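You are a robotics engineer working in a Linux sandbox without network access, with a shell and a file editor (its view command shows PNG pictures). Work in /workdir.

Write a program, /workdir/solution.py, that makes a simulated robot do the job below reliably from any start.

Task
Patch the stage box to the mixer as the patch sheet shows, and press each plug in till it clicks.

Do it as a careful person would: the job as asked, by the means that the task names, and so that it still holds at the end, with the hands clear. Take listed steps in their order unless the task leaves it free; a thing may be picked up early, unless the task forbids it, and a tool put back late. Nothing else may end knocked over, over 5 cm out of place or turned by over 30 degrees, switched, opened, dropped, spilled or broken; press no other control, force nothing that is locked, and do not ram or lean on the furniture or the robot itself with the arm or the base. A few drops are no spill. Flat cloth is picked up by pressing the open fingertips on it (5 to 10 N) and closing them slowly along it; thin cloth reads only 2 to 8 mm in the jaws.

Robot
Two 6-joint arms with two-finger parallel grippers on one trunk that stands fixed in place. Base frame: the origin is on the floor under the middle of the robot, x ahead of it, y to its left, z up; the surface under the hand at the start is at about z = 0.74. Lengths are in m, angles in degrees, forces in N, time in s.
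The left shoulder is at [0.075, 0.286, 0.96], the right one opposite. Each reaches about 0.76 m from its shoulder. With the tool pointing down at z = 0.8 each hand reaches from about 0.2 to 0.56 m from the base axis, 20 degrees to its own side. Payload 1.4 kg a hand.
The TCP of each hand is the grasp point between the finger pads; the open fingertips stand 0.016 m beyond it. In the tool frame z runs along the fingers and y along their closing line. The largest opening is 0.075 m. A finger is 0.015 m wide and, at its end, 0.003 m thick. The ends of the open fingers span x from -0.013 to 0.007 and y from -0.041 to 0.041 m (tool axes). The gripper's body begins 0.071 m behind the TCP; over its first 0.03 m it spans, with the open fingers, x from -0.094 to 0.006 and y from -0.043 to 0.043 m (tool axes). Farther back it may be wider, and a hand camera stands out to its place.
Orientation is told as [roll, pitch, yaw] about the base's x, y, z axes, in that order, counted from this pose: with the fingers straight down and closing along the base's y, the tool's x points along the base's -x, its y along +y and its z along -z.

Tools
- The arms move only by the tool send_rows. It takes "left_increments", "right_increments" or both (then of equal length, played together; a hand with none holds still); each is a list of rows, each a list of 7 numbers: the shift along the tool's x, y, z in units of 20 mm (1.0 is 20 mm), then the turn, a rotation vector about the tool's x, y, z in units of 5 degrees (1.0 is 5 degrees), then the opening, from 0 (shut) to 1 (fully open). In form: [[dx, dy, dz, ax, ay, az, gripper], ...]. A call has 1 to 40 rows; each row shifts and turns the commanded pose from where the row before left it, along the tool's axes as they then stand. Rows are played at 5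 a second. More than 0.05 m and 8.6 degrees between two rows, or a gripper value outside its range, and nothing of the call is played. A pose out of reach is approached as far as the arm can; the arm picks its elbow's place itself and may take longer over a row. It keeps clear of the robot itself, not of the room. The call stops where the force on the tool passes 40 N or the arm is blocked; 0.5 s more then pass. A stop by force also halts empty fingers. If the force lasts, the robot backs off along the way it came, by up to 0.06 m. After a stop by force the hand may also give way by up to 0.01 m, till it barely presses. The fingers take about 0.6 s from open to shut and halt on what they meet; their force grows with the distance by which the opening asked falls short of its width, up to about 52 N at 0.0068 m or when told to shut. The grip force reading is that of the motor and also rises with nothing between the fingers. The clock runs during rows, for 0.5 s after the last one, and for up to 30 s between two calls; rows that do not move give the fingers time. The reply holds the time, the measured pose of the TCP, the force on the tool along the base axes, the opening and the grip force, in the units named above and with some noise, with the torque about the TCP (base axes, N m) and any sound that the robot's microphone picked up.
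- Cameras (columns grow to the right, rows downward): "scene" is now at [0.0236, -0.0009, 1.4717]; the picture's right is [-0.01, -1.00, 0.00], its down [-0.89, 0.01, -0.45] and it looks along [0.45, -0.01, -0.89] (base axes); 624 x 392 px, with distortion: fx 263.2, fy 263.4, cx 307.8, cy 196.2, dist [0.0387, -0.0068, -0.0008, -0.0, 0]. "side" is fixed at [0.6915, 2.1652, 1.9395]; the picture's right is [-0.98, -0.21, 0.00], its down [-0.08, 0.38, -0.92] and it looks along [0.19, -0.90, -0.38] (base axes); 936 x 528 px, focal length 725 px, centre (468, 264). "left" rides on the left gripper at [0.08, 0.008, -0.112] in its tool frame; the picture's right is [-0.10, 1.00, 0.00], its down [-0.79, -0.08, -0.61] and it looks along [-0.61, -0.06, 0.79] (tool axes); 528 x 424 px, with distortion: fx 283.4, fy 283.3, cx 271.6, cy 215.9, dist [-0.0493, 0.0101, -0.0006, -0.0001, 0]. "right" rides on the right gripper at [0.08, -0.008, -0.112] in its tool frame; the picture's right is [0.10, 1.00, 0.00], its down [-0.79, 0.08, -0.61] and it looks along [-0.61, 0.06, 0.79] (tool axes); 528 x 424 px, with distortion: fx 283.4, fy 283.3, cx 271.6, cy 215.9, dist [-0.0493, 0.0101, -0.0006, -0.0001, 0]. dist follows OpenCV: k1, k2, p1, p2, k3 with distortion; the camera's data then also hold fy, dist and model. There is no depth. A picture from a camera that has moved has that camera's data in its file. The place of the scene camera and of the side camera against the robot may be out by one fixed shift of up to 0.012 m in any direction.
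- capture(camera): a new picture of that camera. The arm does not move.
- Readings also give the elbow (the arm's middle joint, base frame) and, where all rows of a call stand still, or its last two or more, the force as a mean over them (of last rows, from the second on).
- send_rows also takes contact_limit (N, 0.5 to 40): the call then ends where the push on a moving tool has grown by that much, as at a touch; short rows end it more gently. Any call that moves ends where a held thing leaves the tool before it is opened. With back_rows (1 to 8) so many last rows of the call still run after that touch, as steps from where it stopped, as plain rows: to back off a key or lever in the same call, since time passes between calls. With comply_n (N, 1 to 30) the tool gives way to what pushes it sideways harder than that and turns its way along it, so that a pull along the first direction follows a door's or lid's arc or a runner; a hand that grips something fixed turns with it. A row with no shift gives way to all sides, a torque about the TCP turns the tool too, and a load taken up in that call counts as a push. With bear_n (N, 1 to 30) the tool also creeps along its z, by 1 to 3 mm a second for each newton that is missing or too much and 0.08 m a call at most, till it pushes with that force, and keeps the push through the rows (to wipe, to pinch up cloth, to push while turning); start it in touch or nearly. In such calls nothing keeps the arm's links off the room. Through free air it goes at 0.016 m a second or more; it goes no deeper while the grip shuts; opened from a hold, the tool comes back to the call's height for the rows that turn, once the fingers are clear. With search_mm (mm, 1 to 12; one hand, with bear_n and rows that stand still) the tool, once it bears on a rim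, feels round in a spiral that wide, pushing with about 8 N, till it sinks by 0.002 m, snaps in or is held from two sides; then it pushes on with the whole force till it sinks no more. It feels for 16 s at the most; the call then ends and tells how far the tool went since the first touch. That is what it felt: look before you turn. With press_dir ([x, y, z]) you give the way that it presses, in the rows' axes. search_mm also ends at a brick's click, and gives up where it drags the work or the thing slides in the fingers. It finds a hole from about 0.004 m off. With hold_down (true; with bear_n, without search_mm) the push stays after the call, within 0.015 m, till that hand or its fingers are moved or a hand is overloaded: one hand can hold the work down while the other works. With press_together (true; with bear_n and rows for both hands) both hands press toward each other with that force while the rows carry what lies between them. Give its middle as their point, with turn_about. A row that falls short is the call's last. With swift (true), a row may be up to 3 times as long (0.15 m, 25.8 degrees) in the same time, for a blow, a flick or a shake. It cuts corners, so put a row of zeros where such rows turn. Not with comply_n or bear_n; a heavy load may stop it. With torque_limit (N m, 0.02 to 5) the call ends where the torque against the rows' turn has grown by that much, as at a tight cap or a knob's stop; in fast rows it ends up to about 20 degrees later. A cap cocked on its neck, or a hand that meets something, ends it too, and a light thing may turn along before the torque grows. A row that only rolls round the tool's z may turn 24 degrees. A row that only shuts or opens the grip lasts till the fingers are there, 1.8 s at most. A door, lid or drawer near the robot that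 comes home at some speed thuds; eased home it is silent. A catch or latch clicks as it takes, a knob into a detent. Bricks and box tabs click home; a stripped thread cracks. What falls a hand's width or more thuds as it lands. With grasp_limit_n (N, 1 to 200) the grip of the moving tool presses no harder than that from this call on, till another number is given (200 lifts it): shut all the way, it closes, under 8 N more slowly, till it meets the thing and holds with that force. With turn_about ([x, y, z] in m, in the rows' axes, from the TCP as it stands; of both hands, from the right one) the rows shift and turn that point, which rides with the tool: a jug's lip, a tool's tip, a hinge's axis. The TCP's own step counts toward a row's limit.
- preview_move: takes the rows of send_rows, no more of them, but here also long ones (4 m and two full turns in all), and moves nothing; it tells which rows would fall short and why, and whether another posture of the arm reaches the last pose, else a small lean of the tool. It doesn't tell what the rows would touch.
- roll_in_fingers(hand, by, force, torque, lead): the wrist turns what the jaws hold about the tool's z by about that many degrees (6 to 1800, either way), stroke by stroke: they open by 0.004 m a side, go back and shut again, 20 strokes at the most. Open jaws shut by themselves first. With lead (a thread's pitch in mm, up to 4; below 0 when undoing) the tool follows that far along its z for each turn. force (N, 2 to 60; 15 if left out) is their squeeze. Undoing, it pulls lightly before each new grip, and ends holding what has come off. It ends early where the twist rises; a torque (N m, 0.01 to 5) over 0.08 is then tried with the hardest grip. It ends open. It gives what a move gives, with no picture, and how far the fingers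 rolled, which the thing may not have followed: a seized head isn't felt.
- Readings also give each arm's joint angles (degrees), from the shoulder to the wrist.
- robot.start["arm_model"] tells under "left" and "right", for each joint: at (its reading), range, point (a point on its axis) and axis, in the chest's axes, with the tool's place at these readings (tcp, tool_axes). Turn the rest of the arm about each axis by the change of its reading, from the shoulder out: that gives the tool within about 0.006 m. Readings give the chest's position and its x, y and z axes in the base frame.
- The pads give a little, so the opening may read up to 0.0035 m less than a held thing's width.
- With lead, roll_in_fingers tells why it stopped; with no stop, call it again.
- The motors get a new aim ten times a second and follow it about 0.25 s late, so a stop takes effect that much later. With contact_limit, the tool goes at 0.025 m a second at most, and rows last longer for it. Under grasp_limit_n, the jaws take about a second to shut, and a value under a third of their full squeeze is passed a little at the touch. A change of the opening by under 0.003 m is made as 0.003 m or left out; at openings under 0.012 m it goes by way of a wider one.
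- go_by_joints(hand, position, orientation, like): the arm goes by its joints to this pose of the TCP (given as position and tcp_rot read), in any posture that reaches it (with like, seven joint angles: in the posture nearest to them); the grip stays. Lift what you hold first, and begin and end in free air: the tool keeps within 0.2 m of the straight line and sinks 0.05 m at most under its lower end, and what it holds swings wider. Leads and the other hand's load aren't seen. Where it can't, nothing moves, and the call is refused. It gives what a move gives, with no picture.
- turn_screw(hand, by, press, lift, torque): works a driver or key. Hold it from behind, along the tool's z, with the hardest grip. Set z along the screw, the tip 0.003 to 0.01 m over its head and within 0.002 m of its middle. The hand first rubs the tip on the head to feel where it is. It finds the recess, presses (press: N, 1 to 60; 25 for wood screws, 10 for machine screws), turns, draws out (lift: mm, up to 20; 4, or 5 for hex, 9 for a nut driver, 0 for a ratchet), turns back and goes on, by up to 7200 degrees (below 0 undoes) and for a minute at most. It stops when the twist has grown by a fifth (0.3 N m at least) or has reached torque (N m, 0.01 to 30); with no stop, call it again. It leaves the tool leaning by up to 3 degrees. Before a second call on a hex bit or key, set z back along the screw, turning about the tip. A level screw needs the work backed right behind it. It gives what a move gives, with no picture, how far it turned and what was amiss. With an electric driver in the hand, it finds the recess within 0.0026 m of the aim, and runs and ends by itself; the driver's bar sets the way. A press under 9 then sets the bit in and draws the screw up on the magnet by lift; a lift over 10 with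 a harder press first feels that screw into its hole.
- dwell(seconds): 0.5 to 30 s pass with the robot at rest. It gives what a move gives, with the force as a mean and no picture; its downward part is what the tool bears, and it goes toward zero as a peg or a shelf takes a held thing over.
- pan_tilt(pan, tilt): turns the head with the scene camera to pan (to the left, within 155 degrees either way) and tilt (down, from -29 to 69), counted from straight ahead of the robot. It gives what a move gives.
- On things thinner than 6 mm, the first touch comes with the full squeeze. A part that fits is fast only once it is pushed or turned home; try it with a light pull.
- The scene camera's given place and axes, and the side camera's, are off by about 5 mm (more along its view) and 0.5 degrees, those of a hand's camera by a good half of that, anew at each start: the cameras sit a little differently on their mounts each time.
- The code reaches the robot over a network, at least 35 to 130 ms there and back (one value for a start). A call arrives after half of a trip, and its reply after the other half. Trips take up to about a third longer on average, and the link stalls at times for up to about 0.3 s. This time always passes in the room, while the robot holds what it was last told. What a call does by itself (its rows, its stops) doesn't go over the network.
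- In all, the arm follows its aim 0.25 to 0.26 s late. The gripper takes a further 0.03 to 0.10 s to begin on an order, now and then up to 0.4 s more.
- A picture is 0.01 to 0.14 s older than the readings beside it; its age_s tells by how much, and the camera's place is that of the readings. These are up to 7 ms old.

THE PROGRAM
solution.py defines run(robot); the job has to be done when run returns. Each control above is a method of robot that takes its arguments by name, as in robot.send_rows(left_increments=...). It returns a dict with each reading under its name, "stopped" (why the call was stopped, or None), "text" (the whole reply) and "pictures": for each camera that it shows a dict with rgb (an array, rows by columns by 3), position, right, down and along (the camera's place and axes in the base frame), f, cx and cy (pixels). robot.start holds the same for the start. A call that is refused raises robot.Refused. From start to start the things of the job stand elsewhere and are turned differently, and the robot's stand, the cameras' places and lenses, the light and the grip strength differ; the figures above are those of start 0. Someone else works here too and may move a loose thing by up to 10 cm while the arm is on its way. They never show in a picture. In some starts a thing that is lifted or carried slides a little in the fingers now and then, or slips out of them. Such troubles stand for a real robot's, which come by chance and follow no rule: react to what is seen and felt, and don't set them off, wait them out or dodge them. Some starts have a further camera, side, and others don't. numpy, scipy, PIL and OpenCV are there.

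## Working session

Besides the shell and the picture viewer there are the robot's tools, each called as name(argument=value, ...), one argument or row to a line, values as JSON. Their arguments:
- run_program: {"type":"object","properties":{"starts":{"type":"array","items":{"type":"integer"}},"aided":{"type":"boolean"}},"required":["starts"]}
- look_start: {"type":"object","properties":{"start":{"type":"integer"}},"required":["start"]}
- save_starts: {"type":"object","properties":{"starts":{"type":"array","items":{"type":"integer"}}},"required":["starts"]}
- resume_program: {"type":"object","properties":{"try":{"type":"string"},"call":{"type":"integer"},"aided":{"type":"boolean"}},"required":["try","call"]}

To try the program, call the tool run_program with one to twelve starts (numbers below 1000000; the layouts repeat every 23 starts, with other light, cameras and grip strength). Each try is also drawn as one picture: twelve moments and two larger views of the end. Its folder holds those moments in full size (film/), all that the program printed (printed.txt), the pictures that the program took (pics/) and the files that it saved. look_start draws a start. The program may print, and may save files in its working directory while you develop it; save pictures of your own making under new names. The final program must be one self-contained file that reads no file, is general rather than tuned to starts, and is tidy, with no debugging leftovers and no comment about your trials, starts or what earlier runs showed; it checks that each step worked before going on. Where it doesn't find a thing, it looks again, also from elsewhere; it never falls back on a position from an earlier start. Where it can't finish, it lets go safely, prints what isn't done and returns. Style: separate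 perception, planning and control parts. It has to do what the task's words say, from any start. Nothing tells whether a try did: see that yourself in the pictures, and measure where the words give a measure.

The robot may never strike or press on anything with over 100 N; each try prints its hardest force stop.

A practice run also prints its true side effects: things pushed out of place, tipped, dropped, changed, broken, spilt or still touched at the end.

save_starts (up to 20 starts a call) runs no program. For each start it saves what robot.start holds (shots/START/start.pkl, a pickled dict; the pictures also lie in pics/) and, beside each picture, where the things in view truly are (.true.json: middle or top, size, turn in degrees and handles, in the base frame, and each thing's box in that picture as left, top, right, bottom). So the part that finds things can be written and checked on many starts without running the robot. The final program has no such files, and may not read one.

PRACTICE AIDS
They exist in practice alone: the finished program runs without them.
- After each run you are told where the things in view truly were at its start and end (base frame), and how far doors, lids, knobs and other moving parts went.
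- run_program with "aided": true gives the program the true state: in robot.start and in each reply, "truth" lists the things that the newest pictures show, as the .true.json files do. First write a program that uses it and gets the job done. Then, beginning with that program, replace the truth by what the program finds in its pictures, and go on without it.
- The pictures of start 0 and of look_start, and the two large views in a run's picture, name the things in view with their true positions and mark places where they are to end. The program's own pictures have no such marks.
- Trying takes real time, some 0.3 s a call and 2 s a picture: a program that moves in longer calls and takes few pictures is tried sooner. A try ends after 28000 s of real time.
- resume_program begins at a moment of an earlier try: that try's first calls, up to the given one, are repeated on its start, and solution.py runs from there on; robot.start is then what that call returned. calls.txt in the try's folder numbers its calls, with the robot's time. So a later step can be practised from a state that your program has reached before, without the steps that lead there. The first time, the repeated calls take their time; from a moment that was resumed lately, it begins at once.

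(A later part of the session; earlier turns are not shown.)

```bash
cd /workdir && cat src/50_calibration.py src/60_space.py src/65_grasps.py
```

```text
# ======================================================================================================================
# Perception: where the hands truly are
# ======================================================================================================================

def weight_torques(hand, joints):
    """Rough torques (N m) that the arm's weight puts on its joints."""
    tool, links = arm_links(hand, joints[..., None, :] + 1e-5 * np.eye(7, 6, -1))
    energy = 9.81 * (links[..., 1:, 2] @ (0.6, 0.5, 0.9, 0.75) + 0.35 * tool[..., 2, 3])
    return (energy[..., :1] - energy[..., 1:]) / 1e-5


class Calibration:
    """The errors of each arm (joint offsets, sag, the camera's seat) and the places of the panels, fitted together to
    all views of the panels. A panel that has been moved gets a new place."""

    SPREADS = np.r_[[2.5 * DEG] * 6, [0.15 * DEG] * 3, [0.5 * DEG] * 3, 2 * MM, 2 * MM, 3.5 * MM, [0.3 * DEG] * 3]

    def __init__(self):
        self.errors = np.zeros((2, 18))
        self.places = np.zeros((0, 4))
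        self.place_of = {}
        self.sights = {hand: [] for hand in HANDS}
        self.mount_fits = {}

    def true_joints(self, hand, read, errors=None):
        errors = self.errors[HANDS.index(hand)] if errors is None else errors
        return read + errors[:6] + errors[6:12] * weight_torques(hand, read)

    def read_joints(self, hand, true):
        return 2 * true - self.true_joints(hand, true)

    def mount(self, hand, errors=None):
        return CAMERA_MOUNT[hand] @ step_pose((self.errors[HANDS.index(hand)] if errors is None else errors)[12:])

    def panel(self, name):
        return self._place_poses(self.places)[self.place_of[name]]

    def table(self):
        return np.median(self.places[:, 2]) - PANEL_HEIGHT if len(self.places) else NOMINAL_TABLE

    @staticmethod
    def _place_poses(places):
        return frame(turn_about(Z, places[:, 3]), places[:, :3])

    def add_sight(self, hand, read, camera, name, fit, moved=False):
        """Takes in a panel's fit, made with the camera at the given pose and the joints as read."""
        if moved or name not in self.place_of:
            self.place_of[name] = len(self.places)
            self.places = np.vstack([self.places, [*fit.pose[:3, 3], np.arctan2(fit.pose[1, 0], fit.pose[0, 0])]])
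        play = np.linalg.inv(springs(0.6 * MM, 0.12 * DEG, inverse(fit.pose) @ camera))
        whitening = np.linalg.inv(np.linalg.cholesky(4 * fit.covariance() + play))
        self.sights[hand].append((read, self.place_of[name], inverse(camera) @ fit.pose, whitening))

    def _misfits(self, values):
        """Whitened errors in rows of six: first those of the sights, then those against what is known beforehand."""
        errors, places = values[:36].reshape(2, 18), values[36:].reshape(-1, 4)
        seen, known = [], [errors / self.SPREADS]
        for hand, error in zip(HANDS, errors):
            if self.sights[hand]:
                read, place, sight, whitening = map(np.array, zip(*self.sights[hand]))
                camera = forward(hand, self.true_joints(hand, read, error)) @ self.mount(hand, error)
                seen.append((whitening @ step_between(camera @ sight, self._place_poses(places)[place])[..., None])[..., 0])
            if hand in self.mount_fits:
                fit = self.mount_fits[hand]
                covariance = 4 * fit.covariance() + np.linalg.inv(springs(0.4 * MM, 0.1 * DEG))
                step = step_between(fit.pose, CAMERA_MOUNT[hand] @ inverse(self.mount(hand, error)))
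                known.append(np.linalg.solve(np.linalg.cholesky(covariance), step))
        known += [(places[:1, 2] - NOMINAL_TABLE - PANEL_HEIGHT) / (4 * MM), np.diff(places[:, 2]) / (0.5 * MM)]
        return np.vstack(seen), np.concatenate([part.ravel() for part in known])

    def solve(self, rounds=3):
        """Refits everything; returns how badly each sight fits."""
        values = np.r_[self.errors.ravel(), self.places.ravel()]
        for _ in range(rounds):
            seen, known = self._misfits(values)
            weights = np.r_[np.repeat((1 + (seen ** 2).sum(1) / 25) ** -0.5, 6), np.ones(len(known))]
            misfit = np.r_[seen.ravel(), known]
            jacobian = np.array([np.concatenate([part.ravel() for part in self._misfits(values + 1e-6 * axis)]) - misfit
                                 for axis in np.eye(len(values))]).T / 1e-6
            values = values - np.linalg.lstsq(jacobian * weights[:, None], misfit * weights, rcond=None)[0]
        self.errors, self.places = values[:36].reshape(2, 18), values[36:].reshape(-1, 4)
        return np.linalg.norm(self._misfits(values)[0], axis=1)


# ======================================================================================================================
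# Planning: free space and routes
# ======================================================================================================================

ROBOT_BODY = [Solid(box_corners((-0.3, 0.14), (-0.42, 0.42), (0.86, 0.925))),
              Solid(box_corners((-0.3, 0.07), (-0.1, 0.1), (0.5, 1.6)))]
PANEL_SOLIDS = {name: [Solid(box_corners(PANEL_X[name], (-PANEL_HALF_WIDTH, PANEL_HALF_WIDTH), (-PANEL_HEIGHT, 0)))]
                for name in PANELS}
PANEL_SOLIDS["mixer"].append(Solid(box_corners((-0.15, -0.044), (-0.118, 0.118), (0, 0.01))))
PLUG_SPINE = np.linspace(-5 * MM, TAIL - 5 * MM, 6)[:, None] * Z
CORD_LENGTH = 0.42
HELD_OPENING = 19 * MM


def ramp(value, good, bad):
    """0 at a good value and better, 1 at a bad one, and growing as a square."""
    return np.maximum((value - good) / (bad - good), 0) ** 2


@lru_cache(maxsize=None)
def gripper_points(hand, millimetres):
    return np.vstack([solid.points for solid in gripper_solids(hand, millimetres)])


class Posture:
    """An arm at many joint angles (n x 6): points on its gripper, and balls that stand for its links and its load."""

    def __init__(self, hand, joints, opening, grasp=None):
        self.hand, self.opening = hand, opening
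        self.tool, links = arm_links(hand, np.atleast_2d(joints))
        self.points = apply(self.tool, gripper_points(hand, round(opening / MM)))
        _, elbow, root, end, wrist = np.moveaxis(links, 1, 0)
        self.balls = np.stack([elbow, wrist] + [root + share * (end - root) for share in np.linspace(0, 1, 7)], 1)
        self.radii = np.array([0.045, 0.042] + [0.04] * 7)
        if grasp is not None:
            self.balls = np.concatenate([self.balls, apply(self.tool @ inverse(grasp), PLUG_SPINE)], 1)
            self.radii = np.r_[self.radii, [PLUG_RADIUS] * len(PLUG_SPINE)]

    def gap_to_points(self, points, radii=0.0):
        return (gripper_gap(self.hand, self.opening, apply(inverse(self.tool), points)) - radii).min(-1)

    def gap_to_arm(self, other):
        apart = np.linalg.norm(self.balls[:, :, None] - other.balls[:, None], axis=-1) - self.radii[:, None] - other.radii
        gaps = [apart.min((1, 2))]
        near = np.linalg.norm(self.tool[:, :3, 3] - other.tool[:, :3, 3], axis=-1).min() < 0.42
        for a, b in ((self, other), (other, self)):
            gaps += [a.gap_to_points(b.balls, b.radii)] + ([a.gap_to_points(b.points)] if near else [])
        return np.min(np.broadcast_arrays(*gaps), 0)


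class Room:
    """What stands in the arms' way: the table, the panels, the sheet, the plugs that are in and the robot's trunk."""

    def __init__(self, calibration):
        self.calibration = calibration
        self.sheet = Solid(box_corners((0.56, 0.9), (-0.4, 0.3), (0.7, 1.08)))
        self.seated = []

    def gap(self, posture):
        """The arm's distance from everything but the table."""
        solids = [(np.eye(4), solid) for solid in ROBOT_BODY + [self.sheet]]
        solids += [(self.calibration.panel(name), solid) for name in self.calibration.place_of for solid in PANEL_SOLIDS[name]]
        gaps = []
        for pose, solid in solids:
            gaps.append(solid.gap(apply(inverse(pose), posture.points)).min(1))
            gaps.append((solid.gap(apply(inverse(pose), posture.balls)) - posture.radii).min(1))
        if self.seated:
            spines = np.vstack([apply(plug.socket(self.calibration), PLUG_SPINE) for plug in self.seated])
            gaps.append(posture.gap_to_points(spines, PLUG_RADIUS))
            gaps.append((np.linalg.norm(posture.balls[:, :, None] - spines, axis=-1).min(2) - posture.radii).min(1) - PLUG_RADIUS)
        return np.min(gaps, 0)

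    def height(self, posture, tips=True):
        """The arm's height over the table, with or without its fingertips."""
        counted = tips | (gripper_points(posture.hand, round(posture.opening / MM))[:, 2] < -20 * MM)
        lowest = np.minimum(posture.points[:, counted, 2].min(1), (posture.balls[..., 2] - posture.radii).min(1))
        return lowest - self.calibration.table()

    def depth_in_cords(self, posture):
        """How deep the gripper is in the space in which cords lie and arch."""
        depth = 0.05 - self.height(posture)
        for plug in self.seated:
            offset = posture.points - plug.socket(self.calibration)[:3, 3]
            depth = np.maximum(depth, np.minimum(0.16 - offset[..., 2], 0.12 - np.hypot(offset[..., 0], offset[..., 1])).max(1))
        return np.maximum(depth, 0)


def joint_line(a, b, step):
    count = max(1, int(np.ceil(np.abs((b - a) * (1.5, 1.5, 1.5, 1, 1, 1)).max() / step)))
    return a + np.arange(1, count + 1)[:, None] / count * (b - a)


def plan_route(room, hand, start, goal, opening, other, grasp=None, leash=None):
    """Joint angles to pass through on the way to the goal, clear of the room and of the other arm's posture.

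    With a plug in the hand, `leash` is the point to which its cord leads.
    """
    def measures(joints):
        posture = Posture(hand, joints, opening, grasp)
        gap = np.minimum(np.minimum(room.gap(posture), room.height(posture)), posture.gap_to_arm(other))
        reach = np.zeros(len(gap))
        if leash is not None:
            reach = np.linalg.norm(apply(posture.tool @ inverse(grasp), TAIL * Z) - leash, axis=-1)
        return gap, room.depth_in_cords(posture), reach

    def raised(pose, height):
        return shift(z=max(height - pose[2, 3], 0.02)) @ pose

    end_gaps, _, end_reaches = measures(np.array([start, goal]))
    first, last = forward(hand, start), forward(hand, goal)
    middle, table = forward(hand, (start + goal) / 2), room.calibration.table()
    options = [[]]
    for height in table + np.array([0.15, 0.22, 0.29]):
        options += [[raised(first, height)], [raised(last, height)], [raised(middle, height)],
                    [raised(first, height), raised(last, height)]]
    random = np.random.default_rng(0)
    for _ in range(80):
        options.append([frame(position=random.normal((0, 0.03 * SIDE[hand], 0.06), 0.05)) @ pose
                        @ frame(turn(random.normal(0, 0.2, 3))) for pose in ([middle], [first, last])[random.integers(2)]])
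    best, least = None, np.inf
    for number, vias in enumerate(options):
        if number == 13 and least < np.inf and not best[1]:
            break
        joints, margins = solve_joints(hand, np.array(vias).reshape(-1, 4, 4))
        corners = [start, *joints, goal]
        length = np.linalg.norm(np.diff(corners, axis=0), axis=1).sum()
        if (margins < 3 * DEG).any() or length > least:
            continue
        path = np.vstack([joint_line(a, b, 5 * DEG) for a, b in zip(corners, corners[1:])])
        gap, depth, reach = measures(path)
        tools = forward(hand, path)
        allowed = np.min([max(end_gap, -5 * MM) + 0.15 * separation(end, tools)[0] - 2 * MM
                          for end, end_gap in zip((first, last), end_gaps)] + [np.full(len(path), 0.025)], 0)
        stretch = np.maximum(reach - max(end_reaches.max(), CORD_LENGTH - 0.06), 0).max()
        crowding = np.maximum(allowed - gap, 0).max()
        cost = length + 3 * depth.sum() + 60 * stretch + 200 * crowding
        if (gap > np.minimum(allowed, 6 * MM)).all() and cost < least:
            best, least = (corners[1:], crowding > 5 * MM or stretch > 0.02), cost
    if best is None:
        raise Trouble(f"no free way for the {hand} arm")
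    return best[0]


GAZE = unit(np.array([-0.33, 0, 0.94]))


def camera_views(hand, target, distance, rotations):
    """Tool poses, one for each rotation, that show a point above the fingers in the hand's picture."""
    return frame(rotations, target - rotations @ CAMERA_MOUNT[hand][:3, 3] - distance * (rotations @ GAZE))


def plan_view(room, hand, target, distance, rotation, other, roll_weight=0.3):
    """Joint angles for a look at a point, as near as may be to the wished distance and tool rotation, and their cost."""
    random = np.random.default_rng(0)
    turns = np.vstack([np.zeros(3), random.normal(0, 1, (600, 3)) * random.uniform(0.05, 0.5, (600, 1))])
    farther = np.r_[0, random.uniform(0, 1, 600) ** 3 * 0.12]
    rotations = rotation @ turn(turns)
    joints, margins = solve_joints(hand, camera_views(hand, target, (distance + farther)[:, None], rotations))
    costs = (np.linalg.norm(rotations @ GAZE - rotation @ GAZE, axis=1) + roll_weight * np.linalg.norm(turns, axis=1)
             + 5 * farther + ramp(margins, 15 * DEG, 4 * DEG))
    order = [k for k in np.argsort(costs)[:120] if margins[k] > 6 * DEG]
    if not order:
        return None, np.inf
    posture = Posture(hand, joints[order], FULL_OPENING)
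    gap = np.minimum(np.minimum(room.gap(posture), room.height(posture)), posture.gap_to_arm(other))
    costs = np.where(gap > 0.02, costs[order] + 10 * room.depth_in_cords(posture), np.inf)
    return joints[order[costs.argmin()]], costs.min()


# ======================================================================================================================
# Planning: grasps, hand-overs and insertions
# ======================================================================================================================
# A grasp is the tool's pose in the plug's frame. A plug goes in from a grasp of its rear with the camera facing the
# stripe. Two hands fit on one plug only if one has its rear and the other its front, so they take turns at the ends.

FRONT, REAR = 7 * MM, 35 * MM
TAKING_OPENING, LEAVING_OPENING, BACK_OFF = 44 * MM, 32 * MM, 50 * MM


def grasp_pose(along, lean, bearing, depth=10 * MM):
    """The fingers cross the plug's axis `along` it and reach `depth` past it. They lean from the way the nose points
    by `lean` (below 0: with the camera toward the cord) and come from `bearing` round the axis, counted from the stripe."""
    rotation = turn((bearing + np.pi * (lean < 0)) * Z) @ turn((np.pi - lean) * Y)
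    crossing = np.array([1.5 * MM, 0, FINGERTIP - (depth - 5.5 * MM * abs(np.cos(lean))) / abs(np.sin(lean))])
    return frame(rotation, along * Z - rotation @ crossing)


def holds_rear(grasp):
    return apply(grasp, 8 * MM * Z)[2] > (FRONT + REAR) / 2


REAR_GRASPS = np.array([grasp_pose(REAR, lean * DEG, bearing * DEG) for lean in (32, 45)
                        for bearing in (0, 15, -15, 30, -30, 45, -45, 75, -75, 110, -110, 145, -145, 180)])
FRONT_GRASPS = np.array([grasp_pose(FRONT, lean * DEG, bearing * DEG) for lean in (-100, -120, -140)
                         for bearing in range(0, 360, 30)])


def meeting_poses(count=12000):
    """Poses of a plug in the air between the hands."""
    random = np.random.default_rng(0)
    return frame(Rotation.random(count, random).as_matrix(), random.uniform((0.3, -0.2, 0.92), (0.48, 0.2, 1.05), (count, 3)))


def posture_cost(hand, tools):
    """How awkward tool poses are: near a joint limit, near the trunk or low; infinite out of reach."""
    margin = solve_joints(hand, tools)[1]
    camera, wrist = apply(tools, CAMERA_MOUNT[hand][:3, 3]), apply(tools, -TCP_FROM_WRIST)
    lowest = np.minimum(camera[..., 2], wrist[..., 2] - 0.04)
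    cost = (0.5 * ramp(margin, 35 * DEG, 8 * DEG) + ramp(np.minimum(camera[..., 0], wrist[..., 0]), 0.2, 0.15)
            + 0.5 * ramp(lowest, 0.93, 0.85))
    return np.where(margin > 8 * DEG, cost, np.inf)


def grasps_gap(giver, held, grasps):
    """The least distance between the two grippers while each of the grasps takes over from the one held."""
    taker, gaps = OTHER[giver], []
    for back, away, openings in ((0, 0, (HELD_OPENING, TAKING_OPENING)), (0.025, 0, (HELD_OPENING, TAKING_OPENING)),
                                 (0, 0, (LEAVING_OPENING, HELD_OPENING)), (0, 0.025, (LEAVING_OPENING, HELD_OPENING))):
        relative = shift(z=away) @ inverse(held) @ grasps @ shift(z=-back)
        for hand, pose, opening, others in ((giver, relative, *openings), (taker, inverse(relative), *openings[::-1])):
            gaps.append(gripper_gap(hand, opening, apply(pose, gripper_points(OTHER[hand], round(others / MM)))).min(1))
    return np.min(gaps, 0)


class GraspPlanner:
    """Finds the cheapest way, through hand-overs, from a grasp of a plug to its socket."""

    MEETINGS = meeting_poses()
    known_costs, known_gaps = {}, {}

    def __init__(self, room, socket, leash, tied):
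        """`leash` is the point to which the plug's cord leads, and `tied` tells that it is fixed there."""
        self.room, self.socket, self.leash, self.tied = room, socket, leash, tied
        self.place_costs = self.place_cost(self.MEETINGS)
        self.values = {}

    def place_cost(self, poses):
        to_leash = self.leash - apply(poses, TAIL * Z)
        lead = np.linalg.norm(to_leash, axis=-1) + 0.03 * (1 - (unit(to_leash) * poses[..., :3, 2]).sum(-1))
        return (ramp(lead, 0.3, CORD_LENGTH - (0.04 if self.tied else -0.08)) + 0.3 * (1 - poses[..., 0, 2])
                + 0.15 * separation(poses, self.socket)[1])

    def insertion_cost(self, hand, grasp):
        """Infinite where the plug cannot be put in, and seen going in, from this grasp."""
        camera = apply(grasp, CAMERA_MOUNT[hand][:3, 3])
        bearing = np.arctan2(-camera[1], -camera[0])
        if abs(bearing) > 58 * DEG or not 0.035 < camera[2] < 0.135 or not holds_rear(grasp):
            return np.inf
        joints, margins = solve_joints(hand, np.array([shift(z=-3 * MM), shift(z=0.045)]) @ self.socket @ grasp)
        if margins.min() < 4 * DEG:
            return np.inf
        gap = self.room.gap(Posture(hand, joints, LEAVING_OPENING)).min()
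        if gap < 2 * MM:
            return np.inf
        return ramp(margins.min(), 25 * DEG, 4 * DEG) + ramp(gap, 12 * MM, 2 * MM) + 0.6 * ramp(abs(bearing), 0, 50 * DEG)

    def meeting_costs(self, hand, grasp, remember):
        key = hand, grasp.tobytes()
        costs = self.known_costs.get(key)
        if costs is None:
            costs = posture_cost(hand, self.MEETINGS @ grasp).astype(np.float32)
        if remember:
            self.known_costs[key] = costs
        return costs

    def hand_overs(self, giver, held, depth, remember=False):
        """The grasps that can take over from the one held, each with the cost from here to the socket, best first."""
        taker, grasps = OTHER[giver], FRONT_GRASPS if holds_rear(held) else REAR_GRASPS
        onward = np.array([self.value(taker, grasp, depth - 1, True) for grasp in grasps])
        if not np.isfinite(onward).any():
            return []
        key = giver, held.tobytes()
        gaps = self.known_gaps[key] if key in self.known_gaps else grasps_gap(giver, held, grasps)
        if remember:
            self.known_gaps[key] = gaps
        giving = self.meeting_costs(giver, held, remember) + self.place_costs
        options = [(1 + rest + ramp(gap, 10 * MM, 3 * MM) + (giving + self.meeting_costs(taker, grasp, True)).min(), grasp)
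                   for grasp, gap, rest in zip(grasps, gaps, onward) if gap > 3 * MM and rest < np.inf]
        return sorted((option for option in options if option[0] < np.inf), key=lambda option: option[0])

    def value(self, hand, grasp, depth=3, remember=False):
        """The cost from a grasp to the socket, with at most so many hand-overs."""
        key = hand, grasp.tobytes(), depth
        if key not in self.values:
            cost = self.insertion_cost(hand, grasp) if depth < 2 else self.value(hand, grasp, depth - 2, remember)
            if depth > 0 and cost > 2.5 + 1.5 * (depth > 1) and holds_rear(grasp) == (depth % 2 == 0):
                cost = min([cost] + [option[0] for option in self.hand_overs(hand, grasp, depth, remember)[:1]])
            self.values[key] = cost
        return self.values[key]

    def cost_to_go(self, hand, grasp):
        return self.value(hand, grasp, 2 if holds_rear(grasp) else 3)

    def meeting(self, giver, held, grasp, near=None):
        """The best pose of the plug for a hand-over (rather near the given one), and its cost."""
        taker, random = OTHER[giver], np.random.default_rng(0)

        def costs_of(poses):
            costs = posture_cost(giver, poses @ held) + posture_cost(taker, poses @ grasp) + self.place_cost(poses)
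            costs += 0.3 * (posture_cost(giver, poses @ held @ shift(z=-BACK_OFF)) + posture_cost(taker, poses @ grasp @ shift(z=-BACK_OFF)))
            if near is not None:
                distance, angle = separation(near, poses)
                costs += 3 * distance + 0.3 * angle
            return costs

        def checked(poses, count):
            costs = costs_of(poses)
            order = [k for k in np.argsort(costs)[:count] if costs[k] < np.inf]
            poses, costs = poses[order], costs[order]
            for back in (0, BACK_OFF) if order else ():
                giving, taking = (Posture(hand, solve_joints(hand, poses @ tool @ shift(z=-back))[0], TAKING_OPENING)
                                  for hand, tool in ((giver, held), (taker, grasp)))
                links = np.linalg.norm(giving.balls[:, :, None] - taking.balls[:, None], axis=-1).min((1, 2)) - 0.085
                gap = np.min([links, self.room.gap(giving), self.room.gap(taking), giving.gap_to_points(taking.balls, taking.radii),
                              taking.gap_to_points(giving.balls, giving.radii)], 0)
                costs = costs + np.where(gap > 0.012, 0.5 * ramp(gap, 0.04, 0.012), np.inf)
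                costs += 3 * (self.room.depth_in_cords(giving) + self.room.depth_in_cords(taking))
            order = np.argsort(costs)
            return poses[order], costs[order]

        poses, costs = checked(self.MEETINGS if near is None else np.concatenate([near[None], self.MEETINGS]), 60)
        for size in (1.0, 0.6, 0.3):
            if len(poses):
                seeds = np.repeat(poses[:6], 150, 0)
                steps = random.normal(0, size, (len(seeds), 6)) * ([0.025] * 3 + [0.2] * 3)
                steps[::150] = 0
                poses, costs = checked(seeds @ step_pose(steps), 50)
        return (poses[0], costs[0]) if len(poses) else (None, np.inf)

    def next_hand_over(self, giver, held, near=None):
        """The other hand's grasp and the plug's pose for the next hand-over."""
        best, least = None, np.inf
        options = self.hand_overs(giver, held, 2 if holds_rear(held) else 3)
        giving = self.meeting_costs(giver, held, False) + self.place_costs
        for number, (cost, grasp) in enumerate(options[:12]):
            if number >= 4 and best is not None:
                break
            pose, meeting_cost = self.meeting(giver, held, grasp, near)
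            cost += meeting_cost - (giving + self.meeting_costs(OTHER[giver], grasp, True)).min()
            if cost < least:
                best, least = (grasp, pose), cost
        if best is None:
            raise Trouble("no way to pass the plug to the other hand")
        return best

    def picks(self, pose, neighbours):
        """Ways to pick up a plug at a pose, as (cost, hand, grasp, opening), best first. `neighbours` are points in
        other plugs that lie about."""
        up = np.arctan2(-pose[2, 1], -pose[2, 0])
        lying = abs(pose[2, 2]) < 0.3
        depth = min(pose[2, 3] + pose[2, 2] * np.array([FRONT, REAR])) - self.room.calibration.table() - 1.0 * MM
        shapes = [(along, sign * lean * DEG, tilt * DEG) for along, leans in ((FRONT, (90, 102, 114, 125, 135)), (REAR, (60, 72, 85, 100)))
                  for lean in leans for sign in (1, -1) for tilt in ((0, 15, -15) if lying else (0, 30, -30, 60, -60, 90, -90))]
        grasps = np.array([grasp_pose(along, lean, up + tilt, np.clip(depth - 0.012 * abs(np.sin(tilt)), 6 * MM, 0.01))
                           for along, lean, tilt in shapes])
        options = []
        for hand in HANDS:
            tools = np.stack([pose @ grasps, pose @ grasps @ shift(z=-0.022), pose @ grasps @ shift(z=-BACK_OFF),
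                              shift(z=0.06) @ pose @ grasps])
            joints, margins = solve_joints(hand, tools)
            for k in np.flatnonzero(margins.min(0) > 4 * DEG):
                costs = []
                for opening in (38 * MM, 29 * MM):
                    posture = Posture(hand, joints[:, k], opening)
                    gap = min(self.room.gap(posture).min(), self.room.height(posture, tips=False).min())
                    crowding = posture.gap_to_points(neighbours, PLUG_RADIUS).min() if len(neighbours) else 1
                    cost = ramp(gap, 0.01, 1 * MM) + min(ramp(crowding, 5 * MM, 0), 3) + 0.3 * (opening < 0.03)
                    costs.append((cost if gap > 0.5 * MM else np.inf, opening))
                cost, opening = min(costs)
                cost += ramp(margins[:, k].min(), 15 * DEG, 4 * DEG) + abs(shapes[k][2]) * (3 if lying else 0.5)
                options.append((cost, hand, grasps[k], opening))
        ranked = []
        for cost, hand, grasp, opening in sorted(options, key=lambda option: option[0]):
            if cost < min([np.inf] + [option[0] - 1 for option in ranked]):
                ranked.append((cost + self.cost_to_go(hand, grasp), hand, grasp, opening))
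        return sorted((option for option in ranked if option[0] < np.inf), key=lambda option: option[0])
```

```bash
cd /workdir && cat src/70_control.py src/80_job.py
```

```text
# ======================================================================================================================
# Control
# ======================================================================================================================

ROW_UNITS = np.r_[[20 * MM] * 3, [5 * DEG] * 3]
JOINT_FRICTION = np.array([0.16, 0.3, 0.14, 0.18, 0.22, 0.16]) * DEG
JOINT_STIFFNESS = np.array([80, 80, 80, 10, 10, 10])
PLUG_WIDTHS = (15 * MM, 22 * MM)


class Arms:
    """Moves the arms and takes their pictures. Joints and poses are the true ones, as far as the calibration knows.

    The robot takes steps from its last commanded pose, so that pose (the aim) is kept track of. Each joint's aim leads
    its goal by what friction will hold it back.
    """

    def __init__(self, robot, calibration):
        self.robot, self.calibration, self.reading = robot, calibration, robot.start
        self.aims = {hand: self._read_pose(hand) for hand in HANDS}
        self.leads = {hand: np.zeros(6) for hand in HANDS}
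        self.grips = {hand: FULL_OPENING for hand in HANDS}

    def _read_pose(self, hand):
        return frame(tool_rotation(*self.reading[f"{hand}_tcp_rot"]), self.reading[f"{hand}_position"])

    def _read_joints(self, hand):
        return solve_joints(hand, self._read_pose(hand))[0]

    def joints(self, hand):
        return self.calibration.true_joints(hand, self._read_joints(hand))

    def tool(self, hand):
        return forward(hand, self.joints(hand))

    def opening(self, hand):
        return max(self.reading[f"{hand}_gripper_width"], 0.0)

    def force(self, hand):
        return np.array(self.reading[f"{hand}_contact_force"])

    def holds_plug(self, hand):
        return self.grips[hand] == 0 and PLUG_WIDTHS[0] < self.opening(hand) < PLUG_WIDTHS[1]

    def picture(self, hand):
        picture = Picture(self.robot.capture(camera=hand)["pictures"][hand])
        picture.hand, picture.read = hand, solve_joints(hand, picture.pose @ inverse(CAMERA_MOUNT[hand]))[0]
        return self.place(picture)

    def place(self, picture):
        """Sets the camera and the grippers of the newest picture where the calibration puts them."""
        hand, other = picture.hand, OTHER[picture.hand]
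        picture.tool = forward(hand, self.calibration.true_joints(hand, picture.read))
        picture.pose = picture.tool @ self.calibration.mount(hand)
        picture.grippers = [(hand, picture.tool, self.opening(hand)), (other, self.tool(other), self.opening(other))]
        return picture

    def _send(self, hand, steps, **options):
        rows = [[*map(float, step / ROW_UNITS), self.grips[hand] / FULL_OPENING] for step in steps]
        try:
            self.reading = self.robot.send_rows(**{f"{hand}_increments": rows}, **options)
        except self.robot.Refused as refusal:
            raise Trouble(f"the {hand} arm refused a move: {refusal}") from refusal

    def _take_up_aim(self, hand):
        self.aims[hand] = forward(hand, self._read_joints(hand) + self.leads[hand])

    def grip(self, hand, opening):
        """Sets the fingers; 0 shuts them with their full force."""
        if opening != self.grips[hand]:
            self.grips[hand] = opening
            self._send(hand, np.zeros((3, 6)))

    def follow(self, hand, path, pace=1.0, **options):
        """Goes along closely spaced joint angles. Returns whether the arm got to their end."""
        read = np.vstack([self._read_joints(hand), self.calibration.read_joints(hand, path)])
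        distance, angle = separation(*(forward(hand, part) for part in (read[:-1], read[1:])))
        progress = np.r_[0, np.cumsum(np.maximum(distance / 0.032, angle / (6 * DEG)))] / pace
        marks = np.linspace(0, progress[-1], int(progress[-1]) + 2)
        read = np.stack([np.interp(marks, progress, column) for column in read.T], 1)
        for start in range(0, len(read) - 1, 39):
            part, aims = read[start:start + 40], [self.aims[hand]]
            for before, joints in zip(part, part[1:]):
                self.leads[hand] = np.clip(self.leads[hand] + 3 * (joints - before), -JOINT_FRICTION, JOINT_FRICTION)
                aims.append(forward(hand, joints + self.leads[hand]))
            self._send(hand, step_between(np.array(aims), np.array(aims[1:] + aims[-1:])), **options)
            miss = step_between(forward(hand, part[-1]), self._read_pose(hand))
            self.aims[hand] = aims[-1] @ step_pose(0.35 * miss)
            if self.reading["stopped"] or np.linalg.norm(miss[:3]) > 15 * MM:
                self._take_up_aim(hand)
                return False
        return True

    def travel(self, hand, corners, pace=1.0):
        corners = [self.joints(hand), *corners]
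        if not self.follow(hand, np.vstack([joint_line(a, b, DEG) for a, b in zip(corners, corners[1:])]), pace):
            raise Trouble(f"the {hand} arm was held up on its way")

    def move(self, hand, goal, pace=0.5, **options):
        """Takes the tool straight to a pose, or as far as it reaches. Returns whether it got there."""
        path, margins = solve_joints(hand, straight_path(self.tool(hand), goal, 20))
        reached = np.cumprod(margins > min(0, margins[0] - 0.2 * DEG)).astype(bool)
        return reached.any() and self.follow(hand, path[reached], pace, **options) and reached.all()

    def settle(self, hand, goal, tolerance, point=np.zeros(3), way=Z, tries=5):
        """Goes to a pose and corrects till a point of the tool is that near its place across the given way."""
        for _ in range(tries):
            if not self.move(hand, goal):
                raise Trouble(f"the {hand} hand did not get to its place")
            miss = apply(inverse(goal) @ self.tool(hand), point) - point
            if np.linalg.norm(np.cross(miss, way)) < tolerance and abs(miss @ way) < 2 * tolerance:
                break

    def push(self, hand, pose, point, force):
        """Aims the soft joints so that the tool, standing at a pose, pushes with a force through one of its points."""
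        joints = self.calibration.read_joints(hand, solve_joints(hand, pose)[0])
        points = apply(forward(hand, joints + 1e-5 * np.eye(7, 6, -1)), point)
        loaded = joints + (points[1:] - points[0]) @ force / 1e-5 / JOINT_STIFFNESS
        aims = [self.aims[hand], *forward(hand, joint_line(solve_joints(hand, self.aims[hand])[0], loaded, 1.5 * DEG))]
        self._send(hand, step_between(np.array(aims), np.array(aims[1:] + aims[-1:])))
        self.aims[hand], self.leads[hand] = aims[-1], np.zeros(6)
        if self.reading["stopped"]:
            self._take_up_aim(hand)


# ======================================================================================================================
# The job
# ======================================================================================================================

PARKING = {hand: solve_joints(hand, frame(tool_rotation(0, -10, 0), (0.27, 0.4 * SIDE[hand], 1.02)))[0] for hand in HANDS}
CALIBRATION_VIEWS = [(0.26, (0, -5, 0)), (0.21, (-20, -30, -25)), (0.22, (15, 10, -70)), (0.22, (-15, 5, 35)),
                     (0.2, (10, -40, 10))]
END_ON = 22 * DEG
SIDES = np.arange(36) * 10 * DEG


def unrolled(pose, like):
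    """A plug's pose, rolled about its axis to be as near as may be to another."""
    turned = pose[:3, :3].T @ like[:3, :3]
    return pose @ frame(turn(np.arctan2(turned[1, 0] - turned[0, 1], turned[0, 0] + turned[1, 1]) * Z))


class Plug:
    """One end of a lead: its socket, its last known pose, and the odds of its stripe being on each side of that pose."""

    def __init__(self, colour, kind, socket_name):
        self.colour, self.kind, self.panel = colour, kind, PANEL_OF[kind]
        self.index = SOCKET_NAMES[self.panel].index(socket_name)
        self.pose, self.odds, self.partner = None, np.ones(len(SIDES)), None

    def __str__(self):
        return f"{self.colour} {self.kind} plug"

    def socket(self, calibration):
        return socket_pose(calibration.panel(self.panel), self.index)

    def middle(self):
        return apply(self.pose, 22 * MM * Z)

    def note(self, fit, picture, afresh=False):
        """Takes in a fit. Where it shows no stripe, the pose is rolled to where the stripe most likely is."""
        self.pose = fit.pose
        if fit.with_stripe:
            self.odds = np.where(SIDES == 0, 1, 0.002)
            return
        outward = -ring(SIDES)
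        points = STRIPE_RADIUS * outward[:, None] + np.linspace(*STRIPE, 6)[:, None] * Z
        shown = picture.shows(apply(fit.pose, points.reshape(-1, 3))).reshape(len(SIDES), -1).mean(1)
        shown *= np.clip((outward @ unit(apply(inverse(fit.pose), picture.pose[:3, 3]) - points.mean((0, 1))) - 0.3) / 0.3, 0, 1)
        odds = (1 if afresh else self.odds) * (1 - 0.97 * shown ** 2)
        best = (np.exp(3 * np.cos(SIDES - SIDES[:, None])) @ odds).argmax()
        self.pose, self.odds = fit.pose @ frame(turn(SIDES[best] * Z)), np.roll(odds, -best)


class Job:
    """Carries out the patch, one plug after the other."""

    def __init__(self, robot):
        self.calibration = Calibration()
        self.arms = Arms(robot, self.calibration)
        self.room = Room(self.calibration)
        self.plugs = []
        self.hand = self.held = self.leash = None

    # ---- getting about

    def posture(self, hand):
        return Posture(hand, self.arms.joints(hand), self.arms.opening(hand), self.held if hand == self.hand else None)

    def travel(self, hand, joints, opening=None):
        """Goes to joint angles by a free way; the fingers are set first."""
        if np.abs(joints - self.arms.joints(hand)).max() < 1.5 * DEG and opening is None:
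            return
        if opening is not None:
            self.arms.grip(hand, opening)
        load = (self.held, self.leash) if hand == self.hand else ()
        route = plan_route(self.room, hand, self.arms.joints(hand), joints, self.arms.opening(hand), self.posture(OTHER[hand]), *load)
        self.arms.travel(hand, route, 0.7 if load else 1.0)

    def travel_to(self, hand, pose, opening=None):
        self.travel(hand, solve_joints(hand, pose)[0], opening)

    def park(self, hand):
        self.travel(hand, PARKING[hand])

    def view(self, hand, target, distance, orientation, opening=None):
        """A picture of a point, with the tool about at an orientation that is given as for the left hand."""
        self.park(OTHER[hand])
        rotation = tool_rotation(*np.multiply(orientation, (SIDE[hand], 1, SIDE[hand])))
        joints, cost = plan_view(self.room, hand, np.asarray(target), distance, rotation, self.posture(OTHER[hand]))
        if cost == np.inf:
            raise Trouble(f"the {hand} hand cannot look there")
        self.travel(hand, joints, opening)
        return self.arms.picture(hand)

    # ---- the panels

    def sight_panel(self, picture, name, fit):
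        self.calibration.add_sight(picture.hand, picture.read, picture.pose, name, fit)

    def mixer_row(self):
        """The middle of the mixer's sockets, as far as it is known yet."""
        for name, behind in zip(PANELS, (0, 0.12)):
            if name in self.calibration.place_of:
                return apply(self.calibration.panel(name), -behind * X)
        return np.array([0.4, -0.06, NOMINAL_TABLE + PANEL_HEIGHT])

    def calibrate(self):
        for hand in HANDS:
            pictures = []
            for distance, orientation in CALIBRATION_VIEWS:
                target = self.mixer_row() + (0.02, 0.02 * SIDE[hand], 0)
                picture = self.view(hand, target, distance, orientation, FULL_OPENING)
                pictures.append(picture)
                for name in PANELS:
                    fit = find_panel(picture, name, self.calibration.table() + PANEL_HEIGHT)
                    if fit is not None:
                        self.sight_panel(picture, name, fit)
                if self.calibration.place_of:
                    self.calibration.solve()
                if "stage box" in self.calibration.place_of:
                    self.room.sheet = Solid(apply(self.calibration.panel("stage box"), np.array(
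                        [(x + .3 * z, y, z) for x in (.075, .3) for y in (-.25, .25) for z in (-.05, .28)])))
            self.calibration.mount_fits[hand] = fit_mount(hand, pictures)
            self.calibration.solve()

    # ---- finding plugs

    def loose_plugs(self):
        return [plug for plug in self.plugs if plug not in self.room.seated]

    def scan(self, picture):
        """Notes the loose plugs that a picture shows, and returns them."""
        found = []
        seated = [apply(plug.socket(self.calibration), AT_BAND[:3, 3]) for plug in self.room.seated]
        for colour in {plug.colour for plug in self.loose_plugs()}:
            fits = [fit for fit in find_plugs(picture, colour, self.calibration.table())
                    if all(np.linalg.norm(apply(fit.pose, AT_BAND[:3, 3]) - band) > 0.018 for band in seated)]
            fits = sorted(sorted(fits, key=lambda fit: -fit.merit)[:2], key=lambda fit: fit.front)
            kinds = KINDS if len(fits) == 2 else [fit.kind() for fit in fits]
            ends = [plug for plug in self.loose_plugs() if plug.colour == colour]
            for fit, kind in zip(fits, kinds):
                for plug in ends:
                    if plug.kind == kind or len(ends) == len(fits) == 1:
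                        plug.note(fit, picture, afresh=True)
                        found.append(plug)
        return found

    def look_down(self, target, distance):
        hand = "left" if target[1] > self.calibration.panel("mixer")[1, 3] / 2 else "right"
        out = target - arm_base(hand)
        return self.view(hand, target, distance, (0, 8, SIDE[hand] * np.arctan2(out[1], out[0]) / DEG), FULL_OPENING)

    def search_points(self, plug):
        mixer, table = self.calibration.panel("mixer")[:3, 3], self.calibration.table()
        points = np.array([(mixer[0] + x, mixer[1] + y, table + 0.01) for x in (-0.07, 0.1) for y in (0.32, -0.32, 0, 0.5, -0.45)])
        hint = next((known.middle() for known in (plug, plug.partner) if known.pose is not None), None)
        return points if hint is None else points[np.argsort(np.linalg.norm(points - hint, axis=1))]

    def locate(self, plug):
        """Ends with the plug's pose known from a close look."""
        if plug.pose is not None and plug in self.scan(self.look_down(plug.middle(), 0.22)):
            return
        for point in self.search_points(plug):
            if plug in self.scan(self.look_down(point, 0.3)) and plug in self.scan(self.look_down(plug.middle(), 0.2)):
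                return
        raise Trouble(f"the {plug} is nowhere to be seen")

    def refit(self, plug, picture, shifts, turns, about=AT_BAND):
        """Follows a plug into a new picture; returns its pose with the roll it had, or None if it is not there."""
        before = plug.pose
        if abs(unit(picture.pose[:3, 3] - plug.middle()) @ before[:3, 2]) > np.cos(END_ON):
            return before
        fit = fit_plug(picture, plug.colour, plug.kind, before, springs(shifts, turns, about))
        if not fit.good():
            return None
        plug.note(fit, picture)
        return unrolled(fit.pose, before)

    # ---- handling a plug

    def planner(self, plug):
        partner = plug.partner
        tied = partner in self.room.seated
        if tied:
            self.leash = apply(partner.socket(self.calibration), TAIL * Z)
        else:
            self.leash = apply((plug if partner.pose is None else partner).pose, TAIL * Z)
        return GraspPlanner(self.room, plug.socket(self.calibration), self.leash, tied)

    def check_grip(self, plug):
        if not self.arms.holds_plug(self.hand):
            raise Trouble(f"the {plug} is not in the {self.hand} hand")

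    def study_grasp(self, plug, picture=None):
        """Sees how the plug sits in the hand that holds it."""
        self.check_grip(plug)
        picture = picture or self.arms.picture(self.hand)
        plug.pose = picture.tool @ inverse(self.held)
        pinch = frame(np.c_[np.cross(self.held[:3, 1], Z), self.held[:3, 1], Z], self.held[2, 3] * Z)
        pinch[:3, :3] = Rotation.from_matrix(pinch[:3, :3]).as_matrix()
        seen = self.refit(plug, picture, (2.5 * MM, 1 * MM, 2.5 * MM), (2 * DEG, 6 * DEG, 10 * DEG), pinch) is not None
        self.held = inverse(plug.pose) @ picture.tool
        return seen

    def close_in(self, plug, hand, pose, grasp, tolerance):
        """From the backed-off pose, takes the open fingers round a plug, looking once more on the way."""
        self.arms.settle(hand, pose @ grasp @ shift(z=-22 * MM), 2 * MM, tries=2)
        seen = self.refit(plug, self.arms.picture(hand), 2 * MM, (2 * DEG, 2 * DEG, 10 * DEG))
        if seen is None:
            raise Trouble(f"the {plug} is no longer before the {hand} hand")
        self.arms.settle(hand, unrolled(seen, pose) @ grasp, tolerance, tries=3)
        self.arms.grip(hand, 0)

    def pick(self, plug):
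        self.locate(plug)
        others = [apply(other.pose, PLUG_SPINE) for other in self.loose_plugs() if other is not plug and other.pose is not None]
        options = self.planner(plug).picks(plug.pose, np.array(others).reshape(-1, 3))
        if not options:
            raise Trouble(f"no hand can take the {plug} where it lies")
        _, hand, grasp, opening = options[0]
        self.park(OTHER[hand])
        self.travel_to(hand, plug.pose @ grasp @ shift(z=-BACK_OFF), opening)
        pose = self.refit(plug, self.arms.picture(hand), 3 * MM, (3 * DEG, 3 * DEG, 15 * DEG))
        if pose is None:
            raise Trouble(f"the {plug} is no longer where it was")
        self.close_in(plug, hand, pose, grasp, 1.5 * MM)
        self.hand, self.held = hand, inverse(plug.pose) @ self.arms.tool(hand)
        self.check_grip(plug)
        self.arms.move(hand, shift(z=0.06) @ self.arms.tool(hand))
        self.study_grasp(plug)

    def hand_over(self, plug, planner):
        giver, taker, near = self.hand, OTHER[self.hand], None
        for _ in range(4):
            grasp, near = planner.next_hand_over(giver, self.held, near)
            self.park(taker)
            self.travel_to(giver, near @ self.held)
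            self.study_grasp(plug)
            expected = plug.pose
            self.travel_to(taker, expected @ grasp @ shift(z=-BACK_OFF), TAKING_OPENING)
            pose = self.refit(plug, self.arms.picture(taker), 4 * MM, (3 * DEG, 3 * DEG, 15 * DEG))
            if pose is None:
                raise Trouble(f"the {taker} hand does not see the {plug}")
            roll = inverse(pose) @ plug.pose
            self.held = inverse(roll) @ self.held
            if planner.cost_to_go(taker, inverse(roll) @ grasp) < planner.cost_to_go(taker, grasp) + 0.8:
                break
            near = near @ roll
        self.close_in(plug, taker, pose, grasp, 1.2 * MM)
        if not self.arms.holds_plug(taker):
            raise Trouble(f"the {taker} hand missed the {plug}")
        self.hand, self.held = taker, inverse(plug.pose) @ self.arms.tool(taker)
        self.arms.grip(giver, LEAVING_OPENING)
        self.arms.move(giver, self.arms.tool(giver) @ shift(z=-BACK_OFF))
        self.study_grasp(plug)

    def sight_socket(self, plug):
        """Sees the held plug and its socket in one picture; returns the socket's pose."""
        picture = self.arms.picture(self.hand)
        if not self.study_grasp(plug, picture):
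            raise Trouble(f"the {plug} is not seen in the {self.hand} hand")
        fit = fit_panel(picture, plug.panel, self.calibration.panel(plug.panel), 3.5 * MM, 0.7 * DEG)
        if fit.share < 0.5 or fit.count < 30:
            raise Trouble(f"the {plug.panel} is not where it was")
        return socket_pose(fit.pose, plug.index)

    def insert(self, plug):
        hand, nose = self.hand, NOSE_LENGTH[plug.kind]
        self.park(OTHER[hand])
        self.travel_to(hand, plug.socket(self.calibration) @ shift(z=nose + 0.025) @ self.held)
        for height in (0.012, 0.004):
            socket = self.sight_socket(plug)
            back = inverse(self.held)
            self.arms.settle(hand, socket @ shift(z=nose + height) @ self.held, 0.8 * MM, apply(back, -nose * Z), back[:3, 2], 8)
        self.sight_socket(plug)
        self.arms.press(hand, -back[:3, 2], 25, search_mm=4)
        socket = self.sight_socket(plug)
        if apply(inverse(socket), plug.pose[:3, 3])[2] > 2.5 * MM:
            raise Trouble(f"the {plug} did not go in")
        self.arms.grip(hand, LEAVING_OPENING)
        self.hand = self.held = None
        self.room.seated.append(plug)
        self.arms.move(hand, self.arms.tool(hand) @ shift(z=-BACK_OFF))

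    def patch(self, plug):
        self.pick(plug)
        planner = self.planner(plug)
        for _ in range(5):
            if planner.insertion_cost(self.hand, self.held) < 3.5:
                return self.insert(plug)
            self.hand_over(plug, planner)
        raise Trouble(f"no hand gets a good hold of the {plug}")
```

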